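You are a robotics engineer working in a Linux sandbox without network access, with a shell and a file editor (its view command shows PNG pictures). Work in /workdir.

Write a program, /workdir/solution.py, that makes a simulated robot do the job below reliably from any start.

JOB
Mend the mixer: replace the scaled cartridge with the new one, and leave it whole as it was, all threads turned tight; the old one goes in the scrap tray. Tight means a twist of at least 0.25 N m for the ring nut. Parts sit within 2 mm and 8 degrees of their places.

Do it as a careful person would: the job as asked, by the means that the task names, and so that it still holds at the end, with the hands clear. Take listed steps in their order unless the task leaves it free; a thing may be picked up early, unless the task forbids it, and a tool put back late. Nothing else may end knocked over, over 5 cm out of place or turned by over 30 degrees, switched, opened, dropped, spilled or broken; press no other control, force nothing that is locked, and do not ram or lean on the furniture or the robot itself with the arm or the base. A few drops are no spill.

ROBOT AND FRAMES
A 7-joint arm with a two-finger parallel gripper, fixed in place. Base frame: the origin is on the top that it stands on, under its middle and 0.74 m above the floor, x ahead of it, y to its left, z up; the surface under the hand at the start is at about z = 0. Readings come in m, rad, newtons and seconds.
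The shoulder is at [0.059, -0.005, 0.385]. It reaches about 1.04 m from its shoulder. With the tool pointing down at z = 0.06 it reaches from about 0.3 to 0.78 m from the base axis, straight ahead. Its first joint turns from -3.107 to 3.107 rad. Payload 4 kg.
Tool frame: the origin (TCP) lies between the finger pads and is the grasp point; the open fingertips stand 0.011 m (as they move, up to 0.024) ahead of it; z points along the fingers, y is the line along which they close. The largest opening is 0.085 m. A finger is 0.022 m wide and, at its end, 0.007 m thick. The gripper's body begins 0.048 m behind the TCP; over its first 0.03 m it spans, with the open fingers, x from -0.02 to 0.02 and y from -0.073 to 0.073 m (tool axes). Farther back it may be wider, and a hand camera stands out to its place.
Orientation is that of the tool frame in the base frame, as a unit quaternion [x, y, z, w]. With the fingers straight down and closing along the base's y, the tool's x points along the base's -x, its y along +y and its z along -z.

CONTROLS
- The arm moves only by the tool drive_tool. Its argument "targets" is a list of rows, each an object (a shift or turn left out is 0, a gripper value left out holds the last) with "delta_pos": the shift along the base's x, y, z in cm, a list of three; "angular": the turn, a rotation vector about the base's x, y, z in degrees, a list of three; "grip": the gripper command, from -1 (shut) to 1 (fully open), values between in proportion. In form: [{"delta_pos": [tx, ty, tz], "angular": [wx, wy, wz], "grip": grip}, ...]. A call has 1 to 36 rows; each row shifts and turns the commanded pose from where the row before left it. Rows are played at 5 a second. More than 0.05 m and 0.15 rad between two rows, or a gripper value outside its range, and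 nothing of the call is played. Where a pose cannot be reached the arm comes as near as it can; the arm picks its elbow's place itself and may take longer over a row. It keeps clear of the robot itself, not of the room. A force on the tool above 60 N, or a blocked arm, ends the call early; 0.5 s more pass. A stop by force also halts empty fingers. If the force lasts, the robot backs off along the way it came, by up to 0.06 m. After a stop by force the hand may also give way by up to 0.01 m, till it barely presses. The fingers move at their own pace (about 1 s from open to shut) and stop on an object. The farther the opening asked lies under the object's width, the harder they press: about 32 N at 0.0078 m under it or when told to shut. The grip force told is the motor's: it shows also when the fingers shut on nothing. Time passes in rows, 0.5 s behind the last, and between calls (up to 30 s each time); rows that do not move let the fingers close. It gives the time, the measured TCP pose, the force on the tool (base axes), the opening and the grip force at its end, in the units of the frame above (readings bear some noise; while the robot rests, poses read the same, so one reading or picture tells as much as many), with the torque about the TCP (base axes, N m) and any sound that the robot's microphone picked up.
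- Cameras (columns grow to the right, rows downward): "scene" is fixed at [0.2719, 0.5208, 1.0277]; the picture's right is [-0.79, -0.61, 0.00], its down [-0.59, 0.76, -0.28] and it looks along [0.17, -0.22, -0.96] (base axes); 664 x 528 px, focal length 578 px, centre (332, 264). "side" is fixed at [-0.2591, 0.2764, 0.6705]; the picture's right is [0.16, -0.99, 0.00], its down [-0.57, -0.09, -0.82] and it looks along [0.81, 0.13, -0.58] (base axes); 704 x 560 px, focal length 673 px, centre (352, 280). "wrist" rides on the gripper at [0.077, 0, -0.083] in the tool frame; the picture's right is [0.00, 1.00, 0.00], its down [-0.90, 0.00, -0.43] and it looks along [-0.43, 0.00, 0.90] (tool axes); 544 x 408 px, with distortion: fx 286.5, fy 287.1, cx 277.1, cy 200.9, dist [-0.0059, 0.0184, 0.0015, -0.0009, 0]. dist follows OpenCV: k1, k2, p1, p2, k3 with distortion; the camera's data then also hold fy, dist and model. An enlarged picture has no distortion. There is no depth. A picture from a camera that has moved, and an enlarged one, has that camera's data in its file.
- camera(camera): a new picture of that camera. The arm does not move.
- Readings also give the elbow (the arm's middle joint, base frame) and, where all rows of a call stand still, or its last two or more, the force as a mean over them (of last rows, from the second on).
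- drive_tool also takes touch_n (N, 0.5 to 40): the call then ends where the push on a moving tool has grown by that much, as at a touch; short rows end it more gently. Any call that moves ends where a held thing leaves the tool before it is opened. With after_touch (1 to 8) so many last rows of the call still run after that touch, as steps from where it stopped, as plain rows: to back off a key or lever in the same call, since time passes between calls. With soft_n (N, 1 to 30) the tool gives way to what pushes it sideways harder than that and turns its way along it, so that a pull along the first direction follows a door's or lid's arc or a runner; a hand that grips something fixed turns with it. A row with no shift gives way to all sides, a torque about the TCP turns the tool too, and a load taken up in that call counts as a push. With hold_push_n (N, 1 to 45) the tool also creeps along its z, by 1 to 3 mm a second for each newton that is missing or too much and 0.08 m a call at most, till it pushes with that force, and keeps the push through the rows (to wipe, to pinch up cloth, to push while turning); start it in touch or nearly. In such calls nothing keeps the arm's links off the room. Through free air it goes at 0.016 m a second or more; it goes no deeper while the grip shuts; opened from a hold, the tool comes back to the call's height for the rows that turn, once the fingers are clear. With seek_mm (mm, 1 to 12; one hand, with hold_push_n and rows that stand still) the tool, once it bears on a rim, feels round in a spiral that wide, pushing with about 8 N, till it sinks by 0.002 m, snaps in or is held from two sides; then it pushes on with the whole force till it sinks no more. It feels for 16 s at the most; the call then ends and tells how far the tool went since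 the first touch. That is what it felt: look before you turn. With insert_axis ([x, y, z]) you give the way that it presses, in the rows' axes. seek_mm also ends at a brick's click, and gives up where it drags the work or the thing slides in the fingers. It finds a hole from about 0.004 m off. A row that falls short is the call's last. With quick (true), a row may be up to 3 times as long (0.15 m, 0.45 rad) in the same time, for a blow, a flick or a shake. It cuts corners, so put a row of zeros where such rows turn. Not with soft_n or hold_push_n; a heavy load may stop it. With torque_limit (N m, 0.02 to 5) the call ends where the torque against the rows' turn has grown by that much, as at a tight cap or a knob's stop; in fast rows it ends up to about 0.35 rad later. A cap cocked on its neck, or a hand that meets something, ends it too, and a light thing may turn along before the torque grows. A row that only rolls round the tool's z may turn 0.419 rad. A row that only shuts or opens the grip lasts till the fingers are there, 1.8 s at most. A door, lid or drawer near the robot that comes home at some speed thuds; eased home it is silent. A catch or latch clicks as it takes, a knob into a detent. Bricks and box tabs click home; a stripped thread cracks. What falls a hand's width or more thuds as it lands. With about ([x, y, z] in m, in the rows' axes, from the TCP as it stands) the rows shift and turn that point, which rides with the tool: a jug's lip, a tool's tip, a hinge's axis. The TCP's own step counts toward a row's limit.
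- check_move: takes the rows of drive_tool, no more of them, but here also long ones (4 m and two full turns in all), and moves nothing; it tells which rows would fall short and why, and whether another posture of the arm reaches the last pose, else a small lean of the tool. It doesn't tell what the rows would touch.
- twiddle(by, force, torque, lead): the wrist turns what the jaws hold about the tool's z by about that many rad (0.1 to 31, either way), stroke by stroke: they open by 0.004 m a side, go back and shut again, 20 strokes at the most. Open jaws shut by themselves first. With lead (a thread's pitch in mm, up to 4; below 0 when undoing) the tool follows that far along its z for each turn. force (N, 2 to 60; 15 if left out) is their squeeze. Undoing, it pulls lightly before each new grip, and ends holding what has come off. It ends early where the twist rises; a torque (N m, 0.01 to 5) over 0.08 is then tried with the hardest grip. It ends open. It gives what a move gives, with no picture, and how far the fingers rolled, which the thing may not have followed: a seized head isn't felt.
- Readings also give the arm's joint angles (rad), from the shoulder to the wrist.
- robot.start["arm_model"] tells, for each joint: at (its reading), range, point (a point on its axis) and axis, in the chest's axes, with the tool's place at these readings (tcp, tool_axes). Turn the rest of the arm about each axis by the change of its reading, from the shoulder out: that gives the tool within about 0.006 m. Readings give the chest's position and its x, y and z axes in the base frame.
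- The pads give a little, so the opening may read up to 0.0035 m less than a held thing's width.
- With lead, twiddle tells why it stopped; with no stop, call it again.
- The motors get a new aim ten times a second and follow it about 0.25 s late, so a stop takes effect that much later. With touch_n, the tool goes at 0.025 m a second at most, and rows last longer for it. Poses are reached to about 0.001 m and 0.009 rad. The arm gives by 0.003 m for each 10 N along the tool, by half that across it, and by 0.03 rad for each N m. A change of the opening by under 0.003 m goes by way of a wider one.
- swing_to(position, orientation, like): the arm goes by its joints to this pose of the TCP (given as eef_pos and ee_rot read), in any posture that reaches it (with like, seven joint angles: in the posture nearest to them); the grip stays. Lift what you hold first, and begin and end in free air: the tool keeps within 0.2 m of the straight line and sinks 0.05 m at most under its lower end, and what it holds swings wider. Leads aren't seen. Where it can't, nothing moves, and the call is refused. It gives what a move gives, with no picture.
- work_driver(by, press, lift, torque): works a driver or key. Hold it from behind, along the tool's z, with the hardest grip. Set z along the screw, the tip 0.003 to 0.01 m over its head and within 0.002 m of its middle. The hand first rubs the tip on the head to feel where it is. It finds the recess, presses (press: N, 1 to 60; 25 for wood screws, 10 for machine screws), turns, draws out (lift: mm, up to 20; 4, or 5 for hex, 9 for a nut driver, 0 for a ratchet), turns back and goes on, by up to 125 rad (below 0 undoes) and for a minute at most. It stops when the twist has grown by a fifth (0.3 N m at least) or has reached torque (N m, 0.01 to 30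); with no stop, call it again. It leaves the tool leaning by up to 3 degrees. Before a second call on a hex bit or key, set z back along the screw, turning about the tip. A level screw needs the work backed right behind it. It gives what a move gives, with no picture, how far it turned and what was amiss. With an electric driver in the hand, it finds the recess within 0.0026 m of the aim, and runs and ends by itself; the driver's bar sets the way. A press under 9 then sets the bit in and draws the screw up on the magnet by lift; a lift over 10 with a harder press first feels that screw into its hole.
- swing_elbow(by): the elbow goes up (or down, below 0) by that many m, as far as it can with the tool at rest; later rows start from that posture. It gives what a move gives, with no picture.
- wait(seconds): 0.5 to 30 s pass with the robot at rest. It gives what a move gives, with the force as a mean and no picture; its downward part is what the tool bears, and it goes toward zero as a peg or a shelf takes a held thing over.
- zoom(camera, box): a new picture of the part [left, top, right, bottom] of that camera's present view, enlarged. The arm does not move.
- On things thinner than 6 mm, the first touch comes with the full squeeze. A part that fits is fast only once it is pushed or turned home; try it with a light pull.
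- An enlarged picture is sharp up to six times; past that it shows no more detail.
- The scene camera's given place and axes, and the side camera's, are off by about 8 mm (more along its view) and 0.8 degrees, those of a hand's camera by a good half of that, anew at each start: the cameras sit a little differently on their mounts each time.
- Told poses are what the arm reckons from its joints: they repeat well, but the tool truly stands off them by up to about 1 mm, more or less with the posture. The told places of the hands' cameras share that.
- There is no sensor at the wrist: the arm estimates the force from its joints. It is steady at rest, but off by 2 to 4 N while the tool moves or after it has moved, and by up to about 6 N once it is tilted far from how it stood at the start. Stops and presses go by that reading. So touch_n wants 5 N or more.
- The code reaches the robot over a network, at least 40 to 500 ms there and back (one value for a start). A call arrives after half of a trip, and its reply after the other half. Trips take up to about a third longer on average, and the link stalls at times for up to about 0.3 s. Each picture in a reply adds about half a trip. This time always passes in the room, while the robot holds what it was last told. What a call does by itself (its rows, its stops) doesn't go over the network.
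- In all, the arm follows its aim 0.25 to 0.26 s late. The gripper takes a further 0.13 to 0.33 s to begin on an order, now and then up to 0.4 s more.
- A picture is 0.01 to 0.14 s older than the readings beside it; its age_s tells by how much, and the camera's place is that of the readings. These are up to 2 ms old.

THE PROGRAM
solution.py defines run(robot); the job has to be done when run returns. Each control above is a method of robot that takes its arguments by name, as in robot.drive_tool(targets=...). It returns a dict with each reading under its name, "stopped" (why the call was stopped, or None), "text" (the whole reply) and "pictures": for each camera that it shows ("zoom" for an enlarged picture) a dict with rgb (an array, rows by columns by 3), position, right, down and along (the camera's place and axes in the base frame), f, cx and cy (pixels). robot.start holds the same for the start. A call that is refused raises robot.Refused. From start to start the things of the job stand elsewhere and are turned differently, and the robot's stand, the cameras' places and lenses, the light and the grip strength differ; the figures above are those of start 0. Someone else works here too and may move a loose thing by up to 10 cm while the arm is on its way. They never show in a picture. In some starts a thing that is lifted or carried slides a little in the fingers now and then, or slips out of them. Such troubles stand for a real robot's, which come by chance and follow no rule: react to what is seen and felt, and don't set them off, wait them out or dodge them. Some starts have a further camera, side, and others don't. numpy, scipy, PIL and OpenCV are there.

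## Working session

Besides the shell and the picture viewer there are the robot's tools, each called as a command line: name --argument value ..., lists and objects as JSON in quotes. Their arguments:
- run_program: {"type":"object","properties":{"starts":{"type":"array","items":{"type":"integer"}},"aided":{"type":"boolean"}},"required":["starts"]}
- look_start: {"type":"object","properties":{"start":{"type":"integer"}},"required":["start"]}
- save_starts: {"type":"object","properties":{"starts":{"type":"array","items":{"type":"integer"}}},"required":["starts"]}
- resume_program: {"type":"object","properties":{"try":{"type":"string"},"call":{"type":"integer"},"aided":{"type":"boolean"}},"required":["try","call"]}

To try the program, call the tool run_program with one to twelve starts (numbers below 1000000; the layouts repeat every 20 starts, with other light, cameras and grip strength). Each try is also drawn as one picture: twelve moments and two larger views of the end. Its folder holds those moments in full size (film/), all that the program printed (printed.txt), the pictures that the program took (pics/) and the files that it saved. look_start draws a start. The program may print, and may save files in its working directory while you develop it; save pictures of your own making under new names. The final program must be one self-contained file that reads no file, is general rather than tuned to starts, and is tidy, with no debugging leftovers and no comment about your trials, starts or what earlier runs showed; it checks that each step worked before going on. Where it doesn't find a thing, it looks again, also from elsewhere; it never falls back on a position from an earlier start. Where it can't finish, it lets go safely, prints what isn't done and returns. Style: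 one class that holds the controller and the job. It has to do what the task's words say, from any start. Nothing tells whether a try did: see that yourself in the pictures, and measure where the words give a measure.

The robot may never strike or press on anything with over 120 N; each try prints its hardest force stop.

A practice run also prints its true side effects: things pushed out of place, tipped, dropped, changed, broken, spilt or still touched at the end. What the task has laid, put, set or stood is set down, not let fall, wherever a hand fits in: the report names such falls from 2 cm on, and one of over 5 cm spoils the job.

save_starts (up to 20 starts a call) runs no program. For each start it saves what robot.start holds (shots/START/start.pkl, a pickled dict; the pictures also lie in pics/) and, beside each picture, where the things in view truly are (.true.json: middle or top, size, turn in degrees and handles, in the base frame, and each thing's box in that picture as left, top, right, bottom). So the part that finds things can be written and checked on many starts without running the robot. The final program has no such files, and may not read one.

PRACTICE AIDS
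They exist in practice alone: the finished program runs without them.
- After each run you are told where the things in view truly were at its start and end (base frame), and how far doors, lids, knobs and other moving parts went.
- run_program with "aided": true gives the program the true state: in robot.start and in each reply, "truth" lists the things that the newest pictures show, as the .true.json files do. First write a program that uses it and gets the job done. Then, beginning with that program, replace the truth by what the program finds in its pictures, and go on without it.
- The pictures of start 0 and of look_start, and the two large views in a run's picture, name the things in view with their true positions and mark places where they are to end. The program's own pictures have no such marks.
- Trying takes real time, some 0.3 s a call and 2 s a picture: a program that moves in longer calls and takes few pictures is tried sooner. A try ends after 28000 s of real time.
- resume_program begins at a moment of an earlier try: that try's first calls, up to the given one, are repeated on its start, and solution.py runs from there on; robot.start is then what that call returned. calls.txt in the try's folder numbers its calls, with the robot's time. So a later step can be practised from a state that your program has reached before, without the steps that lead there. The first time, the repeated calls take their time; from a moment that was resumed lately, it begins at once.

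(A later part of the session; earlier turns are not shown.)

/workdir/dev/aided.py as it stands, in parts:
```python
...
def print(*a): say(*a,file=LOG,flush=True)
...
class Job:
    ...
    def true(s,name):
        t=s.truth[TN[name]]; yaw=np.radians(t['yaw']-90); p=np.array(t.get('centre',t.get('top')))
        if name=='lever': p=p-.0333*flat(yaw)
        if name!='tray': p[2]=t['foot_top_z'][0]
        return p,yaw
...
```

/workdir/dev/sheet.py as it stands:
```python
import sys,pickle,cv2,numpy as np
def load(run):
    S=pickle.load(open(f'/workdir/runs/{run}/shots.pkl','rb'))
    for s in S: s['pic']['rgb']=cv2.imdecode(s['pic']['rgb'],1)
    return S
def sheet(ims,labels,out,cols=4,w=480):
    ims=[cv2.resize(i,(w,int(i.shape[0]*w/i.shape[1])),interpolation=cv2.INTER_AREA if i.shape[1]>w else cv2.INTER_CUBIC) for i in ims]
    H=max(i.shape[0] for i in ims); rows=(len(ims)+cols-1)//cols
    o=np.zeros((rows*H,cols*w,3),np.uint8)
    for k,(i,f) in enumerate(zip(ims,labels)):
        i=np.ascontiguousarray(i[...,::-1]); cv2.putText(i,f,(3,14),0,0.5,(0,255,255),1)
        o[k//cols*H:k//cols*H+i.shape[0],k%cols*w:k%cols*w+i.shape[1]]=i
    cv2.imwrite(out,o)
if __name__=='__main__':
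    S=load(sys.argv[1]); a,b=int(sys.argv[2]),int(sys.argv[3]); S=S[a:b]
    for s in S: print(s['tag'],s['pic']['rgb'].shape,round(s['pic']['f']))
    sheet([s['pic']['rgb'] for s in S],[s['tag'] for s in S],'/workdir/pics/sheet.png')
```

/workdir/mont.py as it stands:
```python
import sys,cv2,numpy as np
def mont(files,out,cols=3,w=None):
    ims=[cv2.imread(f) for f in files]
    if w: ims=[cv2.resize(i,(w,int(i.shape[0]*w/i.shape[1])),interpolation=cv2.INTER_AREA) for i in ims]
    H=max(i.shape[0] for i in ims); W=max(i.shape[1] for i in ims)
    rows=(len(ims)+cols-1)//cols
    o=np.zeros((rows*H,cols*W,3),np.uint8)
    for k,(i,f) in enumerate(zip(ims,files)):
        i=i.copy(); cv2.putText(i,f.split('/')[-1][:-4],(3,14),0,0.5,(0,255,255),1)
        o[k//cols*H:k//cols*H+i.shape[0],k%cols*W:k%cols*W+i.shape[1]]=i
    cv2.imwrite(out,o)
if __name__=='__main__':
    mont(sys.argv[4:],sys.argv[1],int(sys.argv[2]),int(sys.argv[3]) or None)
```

View /workdir/pics/sheet.png

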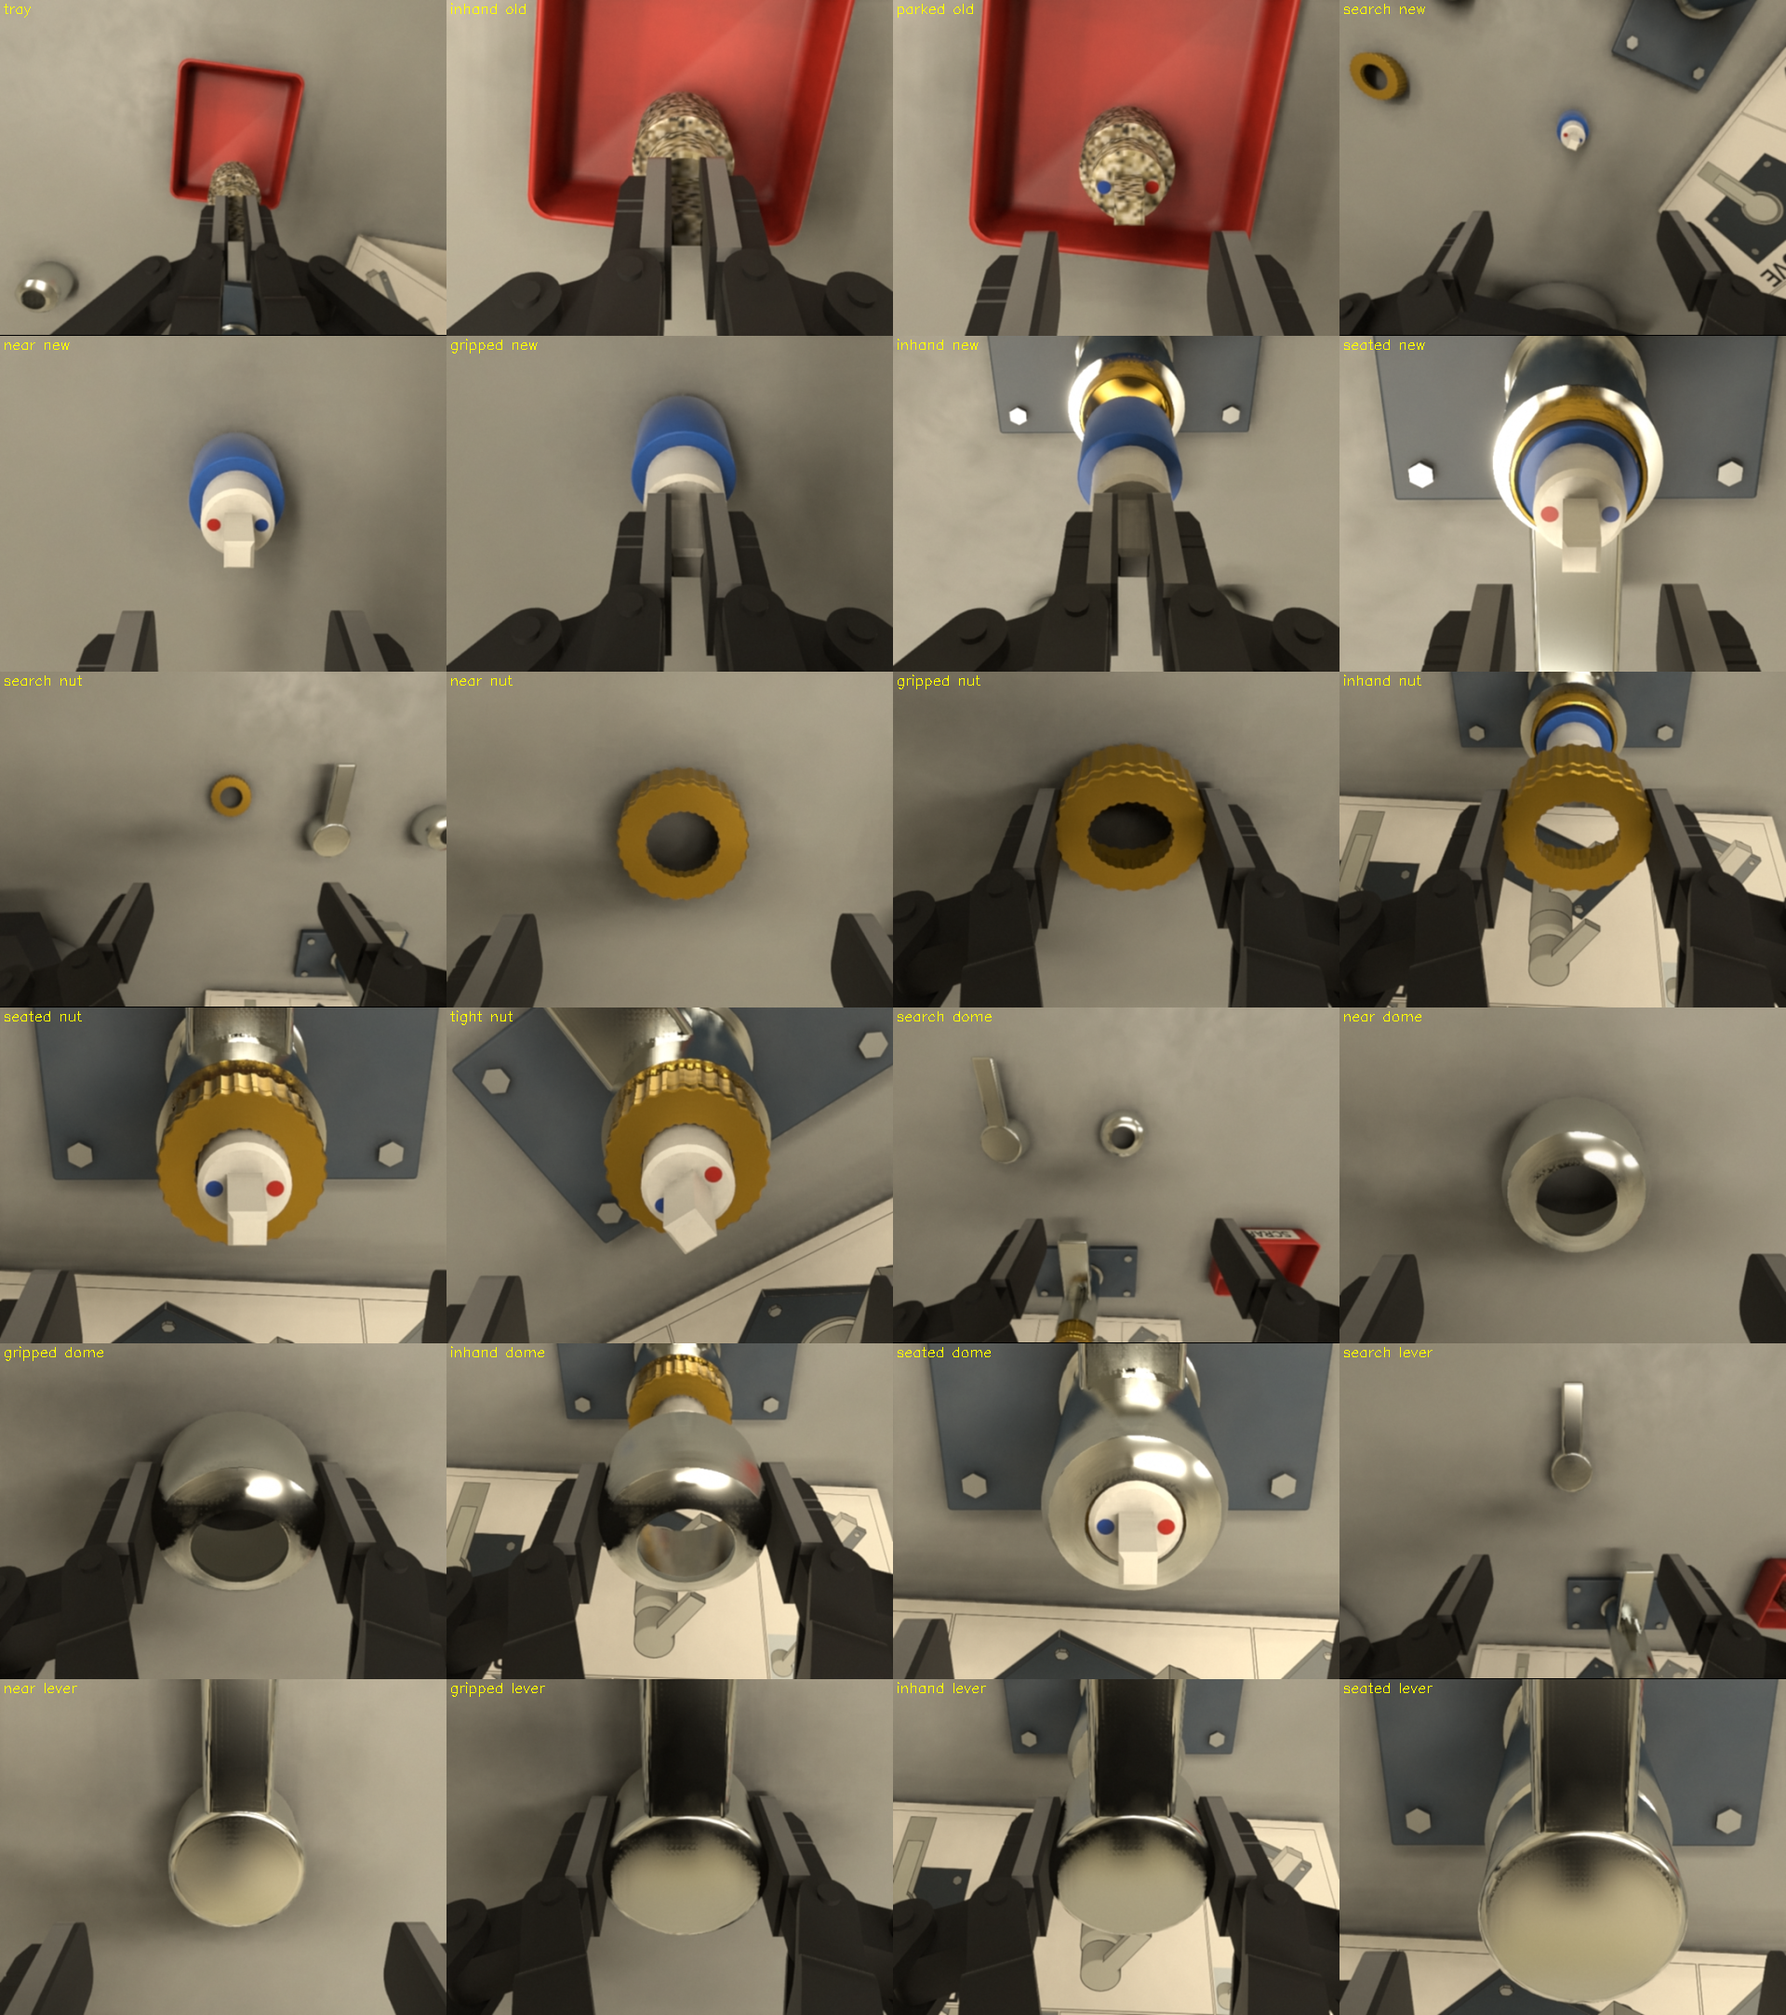

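```bash
cd /workdir; python mont.py pics/scenes.png 5 400 $(for i in $(seq 0 19); do echo shots/$i/pics/000_scene.png; done)
```

```text
(no output)
```

View /workdir/pics/scenes.png

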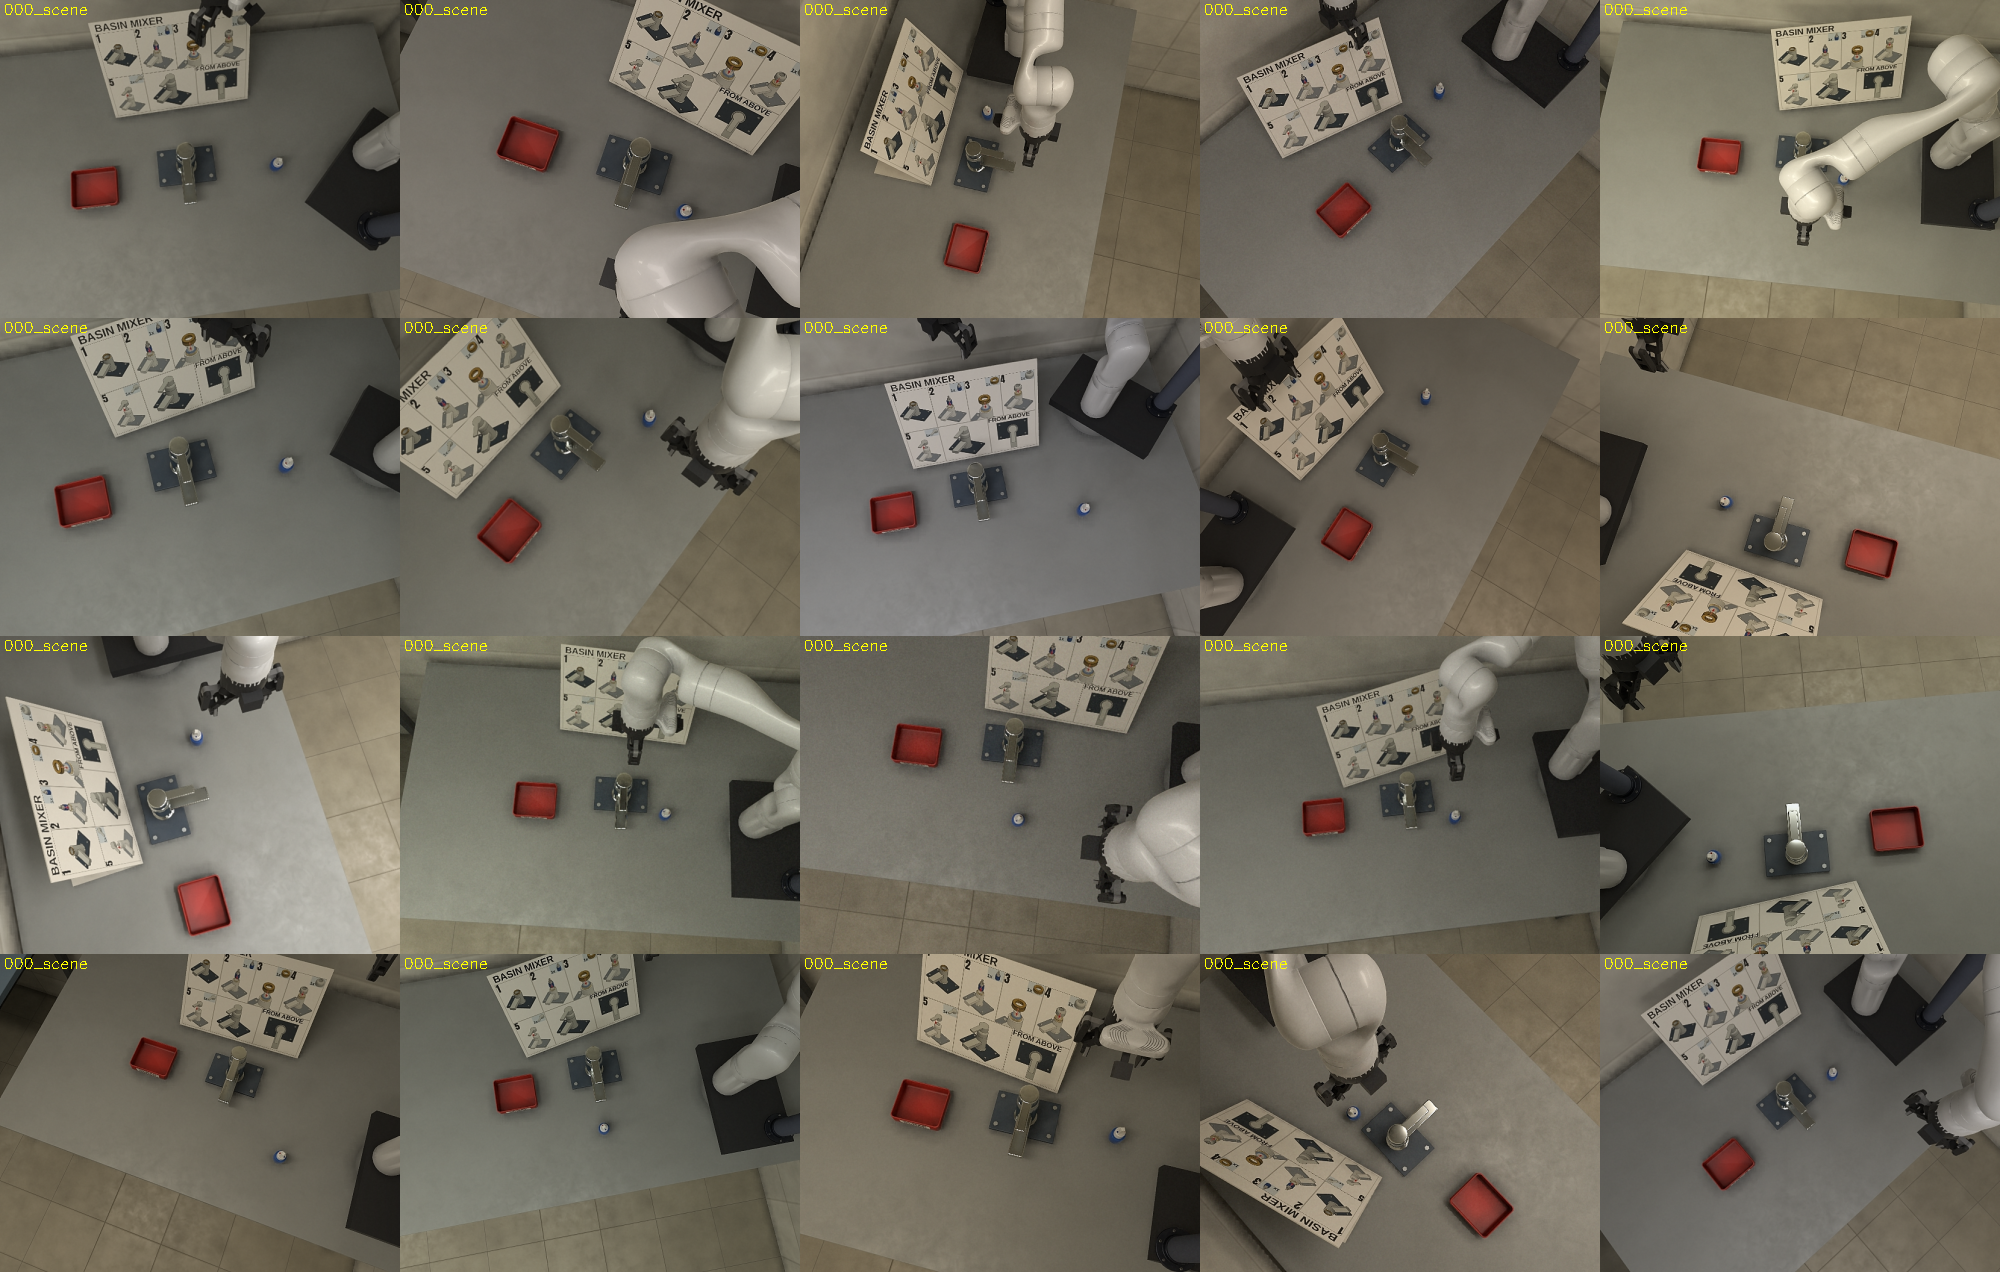

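```bash
cd /workdir; cat > /tmp/a.py <<'E'
import sys; sys.path.insert(0,'dev')
from sheet import *
import json,glob
np.set_printoptions(precision=4,suppress=True,linewidth=200)
S=load('013_start9')
for i in (0,2,7):
    print(S[i]['tag'],{k:v for k,v in S[i]['pic'].items() if k!='rgb'},S[i]['pos'],S[i]['quat'])
for i in range(20):
    T={}
    for f in glob.glob(f'shots/{i}/pics/*.true.json'):
        for t in json.load(open(f))['things']: T[t['name']]=t
    d=pickle.load(open(f'shots/{i}/start.pkl','rb'))
    if 'dome cover' not in T: print(i,'no dome',list(T)); continue
    C=np.array(T['dome cover']['centre']); a=np.radians(T['dome cover']['yaw']-90); R=np.array([[np.cos(a),np.sin(a),0],[-np.sin(a),np.cos(a),0],[0,0,1]])
    C0=C*[1,1,0]
    rel=lambda p:(R@(np.array(p)-C0))[:2].round(3)
    L=T.get('leaflet'); n=T.get('new cartridge')
    print(i,C,round(np.degrees(a))%360,'leaf',L and rel(L['centre']),L and (L['yaw']-T['dome cover']['yaw']),'new',n and rel(n['centre']),'robot',rel([0,0,0]),'tcp',np.array(d['eef_pos']),np.array(d['ee_rot']).round(2),list(d['pictures']))
E
python /tmp/a.py; tail -12 runs/013_start11/log.txt | cut -c1-250
```

```text
high {'position': array([0.5507, 0.1372, 0.4433]), 'right': array([ 1.    , -0.0021, -0.0019]), 'down': array([-0.0011, -0.9024,  0.4309]), 'along': array([-0.0025, -0.4309, -0.9024]), 'f': 286.5, 'cx': 277.1, 'cy': 200.9, 'fy': 287.1, 'dist': array([-0.0059,  0.0184,  0.0015, -0.0009,  0.    ]), 'model': 'radial', 'age_s': 0.042} [0.5503 0.06   0.3603] [ 0.7076  0.7066 -0.001   0.    ]
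calib {'position': array([ 0.5274, -0.0126,  0.3026]), 'right': array([-0.9533,  0.302 , -0.0002]), 'down': array([0.2725, 0.8605, 0.4305]), 'along': array([ 0.1302,  0.4104, -0.9025]), 'f': 494.6, 'cx': 272.5, 'cy': 290.2, 'age_s': 0.036} [0.5502 0.0602 0.2198] [-0.5908  0.8068 -0.001   0.    ]
gripped lever {'position': array([0.5507, 0.1372, 0.2371]), 'right': array([ 1.    , -0.0073, -0.001 ]), 'down': array([-0.0062, -0.9034,  0.4287]), 'along': array([-0.0041, -0.4287, -0.9035]), 'f': 459.7, 'cx': 272.4, 'cy': 78.2, 'age_s': 0.029} [0.5498 0.0599 0.1542] [ 0.7091  0.7051  0.     -0.001 ]
0 [0.453 0.325 0.114] 135 leaf [-0.284  0.004] 3.0 new [0.033 0.266] robot [0.091 0.55 ] tcp [0.524  0.1324 0.4021] [0. 1. 0. 0.] ['scene', 'wrist', 'side']
1 [ 0.45  -0.04   0.114] 90 leaf None None new [0.08 0.15] robot [0.04 0.45] tcp [0.3971 0.2309 0.4217] [0. 1. 0. 0.] ['scene', 'wrist', 'side']
2 [ 0.01  -0.4    0.114] 0 leaf None None new [-0.007  0.171] robot [-0.01  0.4 ] tcp [ 0.1778 -0.4079  0.3478] [0. 1. 0. 0.] ['scene', 'wrist', 'side']
3 [ 0.5   -0.04   0.114] 90 leaf [-0.247 -0.063] -18.0 new [-0.027  0.211] robot [0.04 0.5 ] tcp [ 0.4854 -0.245   0.3544] [0. 1. 0. 0.] ['scene', 'wrist', 'side']
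4 [0.5   0.01  0.114] 90 leaf None None new [0.08 0.14] robot [-0.01  0.5 ] tcp [0.4725 0.2683 0.3757] [0. 1. 0. 0.] ['scene', 'wrist', 'side']
5 [ 0.325 -0.452  0.114] 45 leaf [-0.243  0.037] 7.0 new [0.074 0.269] robot [0.09  0.549] tcp [ 0.1633 -0.43    0.37  ] [-0.  1.  0.  0.] ['scene', 'wrist', 'side']
6 [ 0.55  -0.14   0.114] 90 leaf None None new [0.136 0.191] robot [0.14 0.55] tcp [0.521  0.1557 0.4031] [0. 1. 0. 0.] ['scene', 'wrist', 'side']
7 [ 0.467 -0.17   0.114] 45 leaf [-0.197  0.011] 1.0 new [0.139 0.306] robot [-0.21  0.45] tcp [ 0.311  -0.3388  0.4018] [0. 1. 0. 0.] ['scene', 'wrist', 'side']
8 [0.21  0.55  0.114] 0 leaf [-0.252  0.016] -9.0 new [0.016 0.255] robot [-0.21 -0.55] tcp [0.0368 0.4579 0.4164] [0. 1. 0. 0.] ['scene', 'wrist', 'side']
9 [0.55  0.06  0.114] 90 leaf None None new [0.064 0.173] robot [-0.06  0.55] tcp [0.2736 0.3697 0.4393] [0. 1. 0. 0.] ['scene', 'wrist', 'side']
10 [ 0.5   -0.09   0.114] 90 leaf None None new [0.139 0.166] robot [0.09 0.5 ] tcp [0.416  0.1126 0.3859] [0. 1. 0. 0.] ['scene', 'wrist', 'side']
11 [ 0.45  -0.09   0.114] 90 leaf [-0.295  0.002] -4.0 new [0.062 0.139] robot [0.09 0.45] tcp [ 0.4458 -0.1109  0.4086] [0. 1. 0. 0.] ['scene', 'wrist', 'side']
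12 [ 0.55  -0.04   0.114] 90 leaf None None new [0.216 0.041] robot [0.04 0.55] tcp [0.3774 0.2624 0.447 ] [0. 1. 0. 0.] ['scene', 'wrist', 'side']
13 [0.55  0.01  0.114] 90 leaf [-0.203 -0.021] -346.0 new [0.091 0.141] robot [-0.01  0.55] tcp [0.454  0.0746 0.3874] [0. 1. 0. 0.] ['scene', 'wrist', 'side']
14 [0.382 0.325 0.114] 135 leaf None None new [0.009 0.217] robot [0.04 0.5 ] tcp [0.0327 0.375  0.4453] [-0.  1.  0.  0.] ['scene', 'wrist', 'side']
15 [ 0.55  -0.14   0.114] 90 leaf [-0.22  -0.033] -359.0 new [0.218 0.215] robot [0.14 0.55] tcp [ 0.3084 -0.3406  0.4077] [0. 1. 0. 0.] ['scene', 'wrist', 'side']
16 [ 0.45  -0.14   0.114] 90 leaf [-0.22  -0.033] -348.0 new [ 0.207 -0.006] robot [0.14 0.45] tcp [ 0.3001 -0.2953  0.4144] [ 0.  1.  0. -0.] ['scene', 'wrist', 'side']
17 [0.19  0.55  0.114] 180 leaf [-0.211 -0.125] -9.0 new [-0.001  0.237] robot [0.19 0.55] tcp [0.2079 0.4197 0.3746] [ 0.  1.  0. -0.] ['scene', 'wrist', 'side']
18 [ 0.55  -0.09   0.114] 90 leaf [-0.252  0.126] -343.0 new [-0.04   0.127] robot [0.09 0.55] tcp [ 0.4519 -0.0847  0.4281] [0. 1. 0. 0.] ['scene', 'wrist', 'side']
19 [0.45  0.06  0.114] 90 leaf None None new [0.035 0.171] robot [-0.06  0.45] tcp [0.3045 0.3729 0.3675] [0. 1. 0. 0.] ['scene', 'wrist', 'side']
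    try: j.run()
         ~~~~~^^
  File "solution.py", line 167, in run
    s.grab(name,s.C+SEAT[name]*UP,R); s.lift(.2); s.put(name,s.spot(),R,.2)
                                      ~~~~~~^^^^
  File "solution.py", line 99, in lift
    p=s.aim[0]; s.go(p+.03*UP,step=.005); s.go([p[0],p[1],z])
                                          ~~~~^^^^^^^^^^^^^^^
  File "solution.py", line 64, in go
    print('TROUBLE',r['text']); s.shot('trouble'); s.shot('trouble',camera='scene'); s.take(s.robot.wait(seconds=3),'wait'); s.shot('trouble',camera='scene'); raise RuntimeError('stopped')
                                                                                                                                                               ^^^^^^^^^^^^^^^^^^^^^^^^^^^^^
RuntimeError: stopped
```

```bash
cd /workdir; cat > dev/ba0.py <<'E'
import sys; sys.path.insert(0,'/workdir/dev')
from sheet import *
import glob,os
from scipy.spatial.transform import Rotation as Rot
from scipy.optimize import least_squares
np.set_printoptions(precision=4,suppress=True,linewidth=200)
RUNS=sorted(os.path.basename(os.path.dirname(f)) for f in glob.glob('/workdir/runs/01[23]_*/shots.pkl'))
def pose(t=(0,0,0),w=(0,0,0)):
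    T=np.eye(4); T[:3,:3]=Rot.from_rotvec(w).as_matrix(); T[:3,3]=t; return T
def told(p):
    T=np.eye(4); T[:3,:3]=Rot.from_matrix(np.array([p['right'],p['down'],p['along']]).T).as_matrix(); T[:3,3]=p['position']; return T
def proj(p,T,P):
    q=(P-T[:3,3])@T[:3,:3]; return q[...,:2]/q[...,2:]*p['f']+[p['cx'],p['cy']]
def mixer(S):
    t=[t for t in S[0]['truth'] if t['name']=='dome cover'][0]
    return np.array(t['centre'][:2]+[0]),np.radians(t['yaw']-90)
if __name__=='__main__':
    ims=[]
    for run in RUNS[:3]:
        S=load(run); C,a=mixer(S); M=pose(C,[0,0,a])
        for s in S:
            if s['tag']=='calib':
                g=np.mgrid[.12:-.12:480j,.12:-.12:480j]; P=np.stack([g[0],g[1],0*g[0]+.008],-1)@M[:3,:3].T+C
                uv=proj(s['pic'],told(s['pic']),P).astype(np.float32)
                im=cv2.remap(s['pic']['rgb'],uv,None,cv2.INTER_CUBIC)
                for x in (-.055,.055): cv2.line(im,(0,int(240-x*2000)),(480,int(240-x*2000)),(0,255,0),1)
                for x in (-.085,.085): cv2.line(im,(int(240-x*2000),0),(int(240-x*2000),480),(0,255,0),1)
                ims.append(im)
    sheet(ims,['']*len(ims),'/workdir/pics/sheet.png')
E
python dev/ba0.py
```

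```text
(no output)
```

View /workdir/pics/sheet.png

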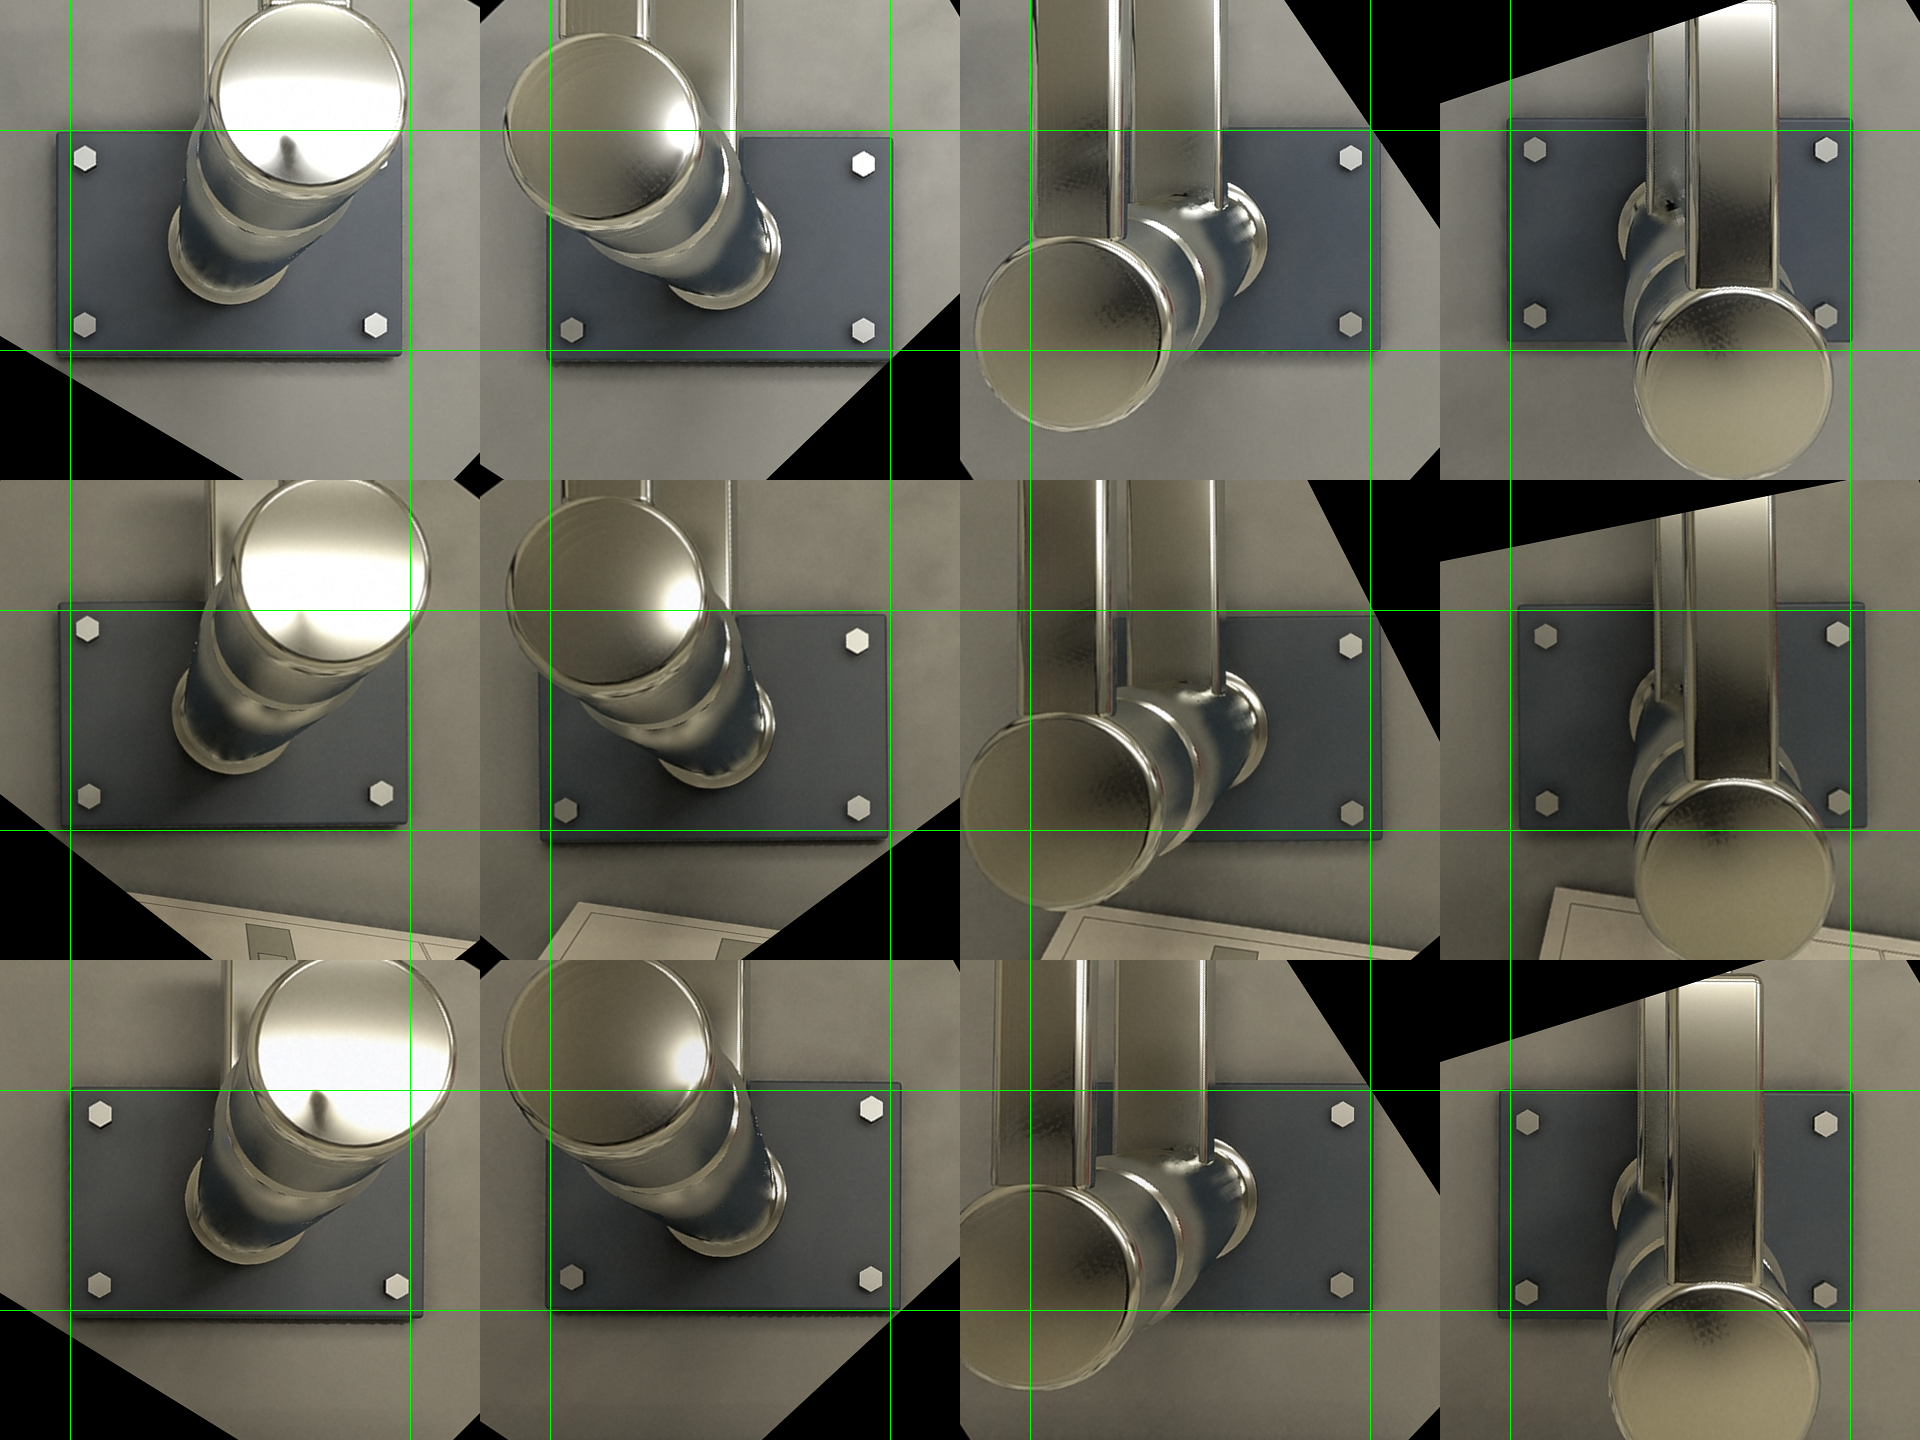

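```bash
cd /workdir
cat > dev/vis.py <<'E'
from types import SimpleNamespace
import cv2, numpy as np
from numpy.linalg import inv, norm
from scipy import ndimage
from scipy.spatial.transform import Rotation as Rot

def pose(shift=(0,0,0),turn=(0,0,0)):
    T=np.eye(4); T[:3,:3]=cv2.Rodrigues(np.array(turn,float))[0]; T[:3,3]=shift; return T
def apply(T,P): return np.asarray(P)@T[:3,:3].T+T[:3,3]

class Tube:
    def __init__(s,z0,z1,r0,r1=None,bore=0,at=(0,0),rims=(0,1)):
        s.z=(z0,z1); s.r=(r0,r0 if r1 is None else r1); s.bore=bore; s.at=np.array([*at,0.]); s.rims=rims
    def holds(s,P,m):
        P=P-s.at; r=np.hypot(P[...,0],P[...,1]); z=P[...,2]
        return (z>s.z[0]-m)&(z<s.z[1]+m)&(r<np.interp(z,s.z,s.r)+m)&(r>(s.bore-m if s.bore else -1))
    def edges(s,eye,step):
        out=[]
        for r,z in [(s.r[i],s.z[i]) for i in s.rims]+[(s.bore,s.z[i]) for i in s.rims if s.bore]:
            a=np.linspace(0,2*np.pi,max(8,int(2*np.pi*r/step)),endpoint=False); c,n=np.cos(a),np.sin(a)
            out.append(np.c_[s.at+np.c_[r*c,r*n,z+0*a],-n,c,0*a])
        e=eye-s.at; k=(s.r[0]+(s.r[1]-s.r[0])*(e[2]-s.z[0])/(s.z[1]-s.z[0]))/np.hypot(e[0],e[1])
        if abs(k)<1:
            for a in np.arctan2(e[1],e[0])+np.array([1,-1])*np.arccos(k):
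                out.append(line(*[s.at+[r*np.cos(a),r*np.sin(a),z] for r,z in zip(s.r,s.z)],step))
        return np.vstack(out) if out else np.zeros((0,6))
def line(p,q,step):
    n=max(1,int(norm(q-p)/step)); f=(np.arange(n)[:,None]+.5)/n
    return np.c_[p+f*(q-p),np.tile((q-p)/norm(q-p),(n,1))]
class Box:
    def __init__(s,x,y,z,slope=0):
        s.lo,s.hi=np.array([x,y,z],float).T; s.slope=slope
    def holds(s,P,m):
        Q=P.copy(); Q[...,2]-=s.slope*(P[...,0]-s.lo[0])
        return ((Q>s.lo-m)&(Q<s.hi+m)).all(-1)
    def edges(s,eye,step):
        c=np.array([np.where([i&1,i&2,i&4],s.hi,s.lo) for i in range(8)]); c[:,2]+=s.slope*(c[:,0]-s.lo[0])
        return np.vstack([line(c[i],c[i|b],step) for i in range(8) for b in (1,2,4) if not i&b])
def holds(solids,P,m): 
    out=np.zeros(P.shape[:-1],bool)
    for b in solids: out|=b.holds(P,m)
    return out
RAY=np.geomspace(.001,.2,36)
def fingers(w):
    tip=.0105+.0135*np.sqrt(max(0,1-(w/.086)**2))
    return [Box((-.012,.012),sorted((k*w/2,k*(w/2+.03))),(-.07,tip)) for k in (1,-1)]+[Box((-.02,.02),(-.073,.073),(-.1,-.045))]
def make_view(p,width=None):
    rgb=p['rgb']
    if 'dist' in p:
        K=lambda fy:np.array([[p['f'],0,p['cx']],[0,fy,p['cy']],[0,0,1]])
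        rgb=cv2.undistort(rgb,K(p['fy']),np.array(p['dist']),None,K(p['f']))
    T=np.eye(4); T[:3,:3]=Rot.from_matrix(np.array([p['right'],p['down'],p['along']]).T).as_matrix(); T[:3,3]=p['position']
    return SimpleNamespace(rgb=cv2.GaussianBlur(rgb.astype(np.float32),(0,0),.7),told=T,f=p['f'],centre=np.array([p['cx'],p['cy']]),width=width)
def pixels(view,P): return P[...,:2]/np.maximum(P[...,2:],1e-3)*view.f+view.centre
def sample(img,uv): return cv2.remap(img,uv.astype(np.float32),None,cv2.INTER_LINEAR,borderMode=cv2.BORDER_REPLICATE)
MOUNT=None
def outline(view,solids,T,step,cover=()):
    """T: camera from part"""
    eye=inv(T)[:3,3]; e=np.vstack([b.edges(eye,step) for b in solids]); P=e[:,:3]
    d=eye-P; ray=P[:,None]+RAY[:,None]*(d/norm(d,axis=1)[:,None])[:,None]
    ok=~holds(solids,ray,-.0002)&(RAY<norm(d,axis=1)[:,None]-.02)|(RAY>=norm(d,axis=1)[:,None]-.02)
    ok&=~holds(cover,ray,.001)
    if view.width is not None: ok&=~holds(fingers(view.width),apply(MOUNT@T,ray),0)
    uv=pixels(view,apply(T,P)); t=pixels(view,apply(T,P+1e-4*e[:,3:]))-uv
    ok=ok.all(1)&(uv>3).all(1)&(uv<np.array(view.rgb.shape[1::-1])-4).all(1)
    t=t[ok]; length=norm(t,axis=1); t/=length[:,None]+1e-12
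    keep=length>.35*np.median(length) if len(t) else np.zeros(0,bool)
    return P[ok][keep],uv[ok][keep],t[keep]
def profiles(view,uv,t,K):
    n=t@[[0,1],[-1,0]]; k=np.arange(-K-4,K+5)
    c=sum(sample(view.rgb,uv[:,None]+k[:,None]*n[:,None]+j*t[:,None]) for j in (-3,-1.5,0,1.5,3))/5
    g=norm(np.gradient(c,axis=1),axis=2)/(c.mean(2)+40)
    e=g/(ndimage.maximum_filter1d(g,7,axis=1)+.015)
    return np.clip(e-ndimage.uniform_filter1d(e,7,axis=1),0,None)[:,4:-4]
def fit(place,sigma,step=.002,tries=1500,debug=None):
    sigma=np.array(sigma,float); d=len(sigma); x=np.zeros(d); rng=np.random.default_rng(0)
    for first in (True,False):
        J=[];S=[]
        moved=[place((x+.01*e)*sigma) for e in np.eye(d)]
        for i,(view,solids,T,cover) in enumerate(place(x*sigma)):
            P,uv,t=outline(view,solids,T,step,cover)
            if len(P)<3: continue
            n=t@[[0,1],[-1,0]]
            J.append(np.stack([((pixels(view,apply(m[i][2],P))-uv)*n).sum(1)/.01 for m in moved],1)); S.append((view,uv,t))
        if not J: return x,0
        J=np.vstack(J); spread=np.median(norm(J,axis=1)); K=int(min(80,3*norm(J,axis=1).max())+6) if first else 8
        E=np.vstack([profiles(*s,K) for s in S]); k=np.arange(-K,K+1.); rows=np.arange(len(J))
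        blur=lambda a,s: ndimage.gaussian_filter1d(a,s,axis=1,mode='constant')
        def at(table,X):
            q=np.clip(X@J.T+K,0,2*K-1e-3); i=q.astype(int); return table[rows,i]*(1-q+i)+table[rows,i+1]*(q-i)
        def score(X,s): return at(blur(E,s),X).mean(1)*s**.5-.001*((X+x)**2).sum(1)
        s0=max(1.,spread/4) if first else 1.
        X=np.zeros((1,d))
        if first:
            X=rng.normal(size=(tries,d))*rng.uniform(.3,1.3,(tries,1)); X=np.vstack([np.zeros(d),X[np.argsort(-score(X,s0))[:15]]])
        for s in np.geomspace(s0,1,5 if first else 1):
            m=blur(E,s); goal=blur(E*k,s)/(m+1e-9); w=m/(m+.03)*m/(m+.1)
            for _ in range(4 if first else 20):
                W=at(w,X)/(s*s*4); G=at(goal,X)
                X=np.linalg.solve((W[:,None,:]*J.T)@J+np.eye(d),((W*G)@J-x)[...,None])[...,0]
        sc=score(X,1); b=X[np.argmax(sc)]; x=x+b
    return x*sigma,float(sc.max())
def draw(sights,step=.002,zoom=1):
    ims={}
    for view,solids,T,cover in sights:
        im=ims.setdefault(id(view),cv2.resize(np.clip(view.rgb,0,255).astype(np.uint8),None,fx=zoom,fy=zoom,interpolation=cv2.INTER_CUBIC))
        P,uv,t=outline(view,solids,T,step,cover)
        for q in (uv+.5)*zoom-.5: cv2.circle(im,tuple(np.round(q*16).astype(int)),12,(0,255,0),-1,cv2.LINE_AA,4)
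    return list(ims.values())
E
cat > dev/t_cal.py <<'E'
from ba0 import *
import vis,time
from vis import *
d=pickle.load(open('/workdir/shots/0/start.pkl','rb'))
tool=np.eye(4); tool[:3,:3]=Rot.from_quat(d['ee_rot']).as_matrix(); tool[:3,3]=d['eef_pos']
vis.MOUNT=inv(tool)@make_view(d['pictures']['wrist']).told
def plate(a=.055,b=.085,h=.008,ba=.041,bb=.071,bh=.012,br=.006):
    return [Box((-a,a),(-b,b),(0,h))]+[Tube(h,bh,br,at=(i*ba,j*bb),rims=(1,)) for i in(1,-1) for j in (1,-1)]
COVER=[Tube(0,.162,.027),Tube(0,.016,.031),Box((0,.12),(-.016,.016),(.05,.1)),Box((0,.093),(-.012,.012),(.15,.17))]
if __name__=='__main__':
    ims=[]
    for run in RUNS:
        S=load(run); C,a=mixer(S); M=pose(C,[0,0,a])
        V=[make_view(s['pic'],s['width']) for s in S if s['tag'] in('calib',)]
        t=time.time()
        M0=M@pose(np.random.normal(size=3)*[.004,.004,0],[0,0,.01])
        place=lambda x:[(v,plate(),inv(v.told@pose(x[:3],x[3:6]))@M0@pose([x[6],x[7],0],[0,0,x[8]]),COVER) for v in V]
        x,sc=fit(place,[.004]*3+[.007]*3+[.006,.006,.02],step=.004)
        Mf=inv(M)@M0@pose([x[6],x[7],0],[0,0,x[8]])
        print(run,x[:3]*1000,np.degrees(x[3:6]),Mf[:2,3]*1000,round(np.degrees(Mf[1,0]),2),round(sc,3),round(time.time()-t,2))
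        if len(ims)<8: ims+=draw(place(x))
    sheet(ims,['']*len(ims),'/workdir/pics/sheet.png')
E
cd dev; python t_cal.py
```

```text
012_start1 [-1.3113  1.3707  7.8005] [-0.2193 -0.1678 -0.1407] [0.0434 1.0649] 0.01 0.202 0.13
012_start17 [-4.5172 -0.7403  8.0685] [ 0.0519 -0.1527 -0.0335] [-0.0338 -0.8483] 0.39 0.18 0.11
012_start2 [ 3.957  -3.2225 12.6477] [ 0.0583 -0.1362 -0.2179] [-0.802  -0.5404] -0.13 0.192 0.09
012_start8 [ 0.4576 -4.0322 -3.9751] [0.0774 0.3616 0.131 ] [ 0.7498 -1.2972] 0.08 0.217 0.09
013_start10 [  1.5067  -1.7146 -14.1901] [ 0.1614 -0.122  -0.1093] [ 0.4872 -0.1308] 0.34 0.193 0.12
013_start11 [-4.992  -0.229   5.5143] [-0.1254  0.0174 -0.0495] [ 0.4164 -0.1073] -0.29 0.19 0.17
013_start12 [ 0.5883  1.8129 -6.1106] [-0.02    0.1985 -0.0036] [ 0.4317 -0.6727] -0.03 0.207 0.13
013_start13 [-0.5615 -1.6253  1.1674] [-0.016   0.3003  0.0286] [0.3908 0.0262] -0.27 0.219 0.09
013_start14 [-0.3844  4.0814 -3.4781] [-0.2453  0.0807 -0.0127] [ 0.3943 -1.0285] 0.19 0.203 0.1
013_start18 [0.4783 2.0107 3.776 ] [-0.2126  0.1891 -0.0365] [-0.4596 -0.309 ] -0.2 0.197 0.15
013_start3 [ 1.0095  0.7314 -0.4888] [ 0.0024  0.0018 -0.086 ] [-1.1777  0.3284] -0.0 0.202 0.15
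013_start4 [-3.3189  3.606  -3.2689] [-0.1675 -0.1483 -0.0671] [0.0379 0.3744] 0.2 0.215 0.11
013_start5 [2.0525 1.6912 9.2938] [-0.3031  0.2839  0.0371] [ 0.1566 -1.0418] 0.13 0.187 0.09
013_start6 [ 5.257  -2.0886  3.0882] [ 0.2241  0.394  -0.006 ] [ 0.7935 -0.4329] -0.2 0.203 0.09
013_start7 [ 0.2883 -1.982  13.0524] [ 0.072  -0.136  -0.0932] [-0.7586  1.0869] 0.4 0.192 0.08
013_start9 [-4.85   -1.2174 -2.8965] [-0.1327  0.0667  0.0227] [ 0.8055 -0.5604] 0.06 0.207 0.09
```

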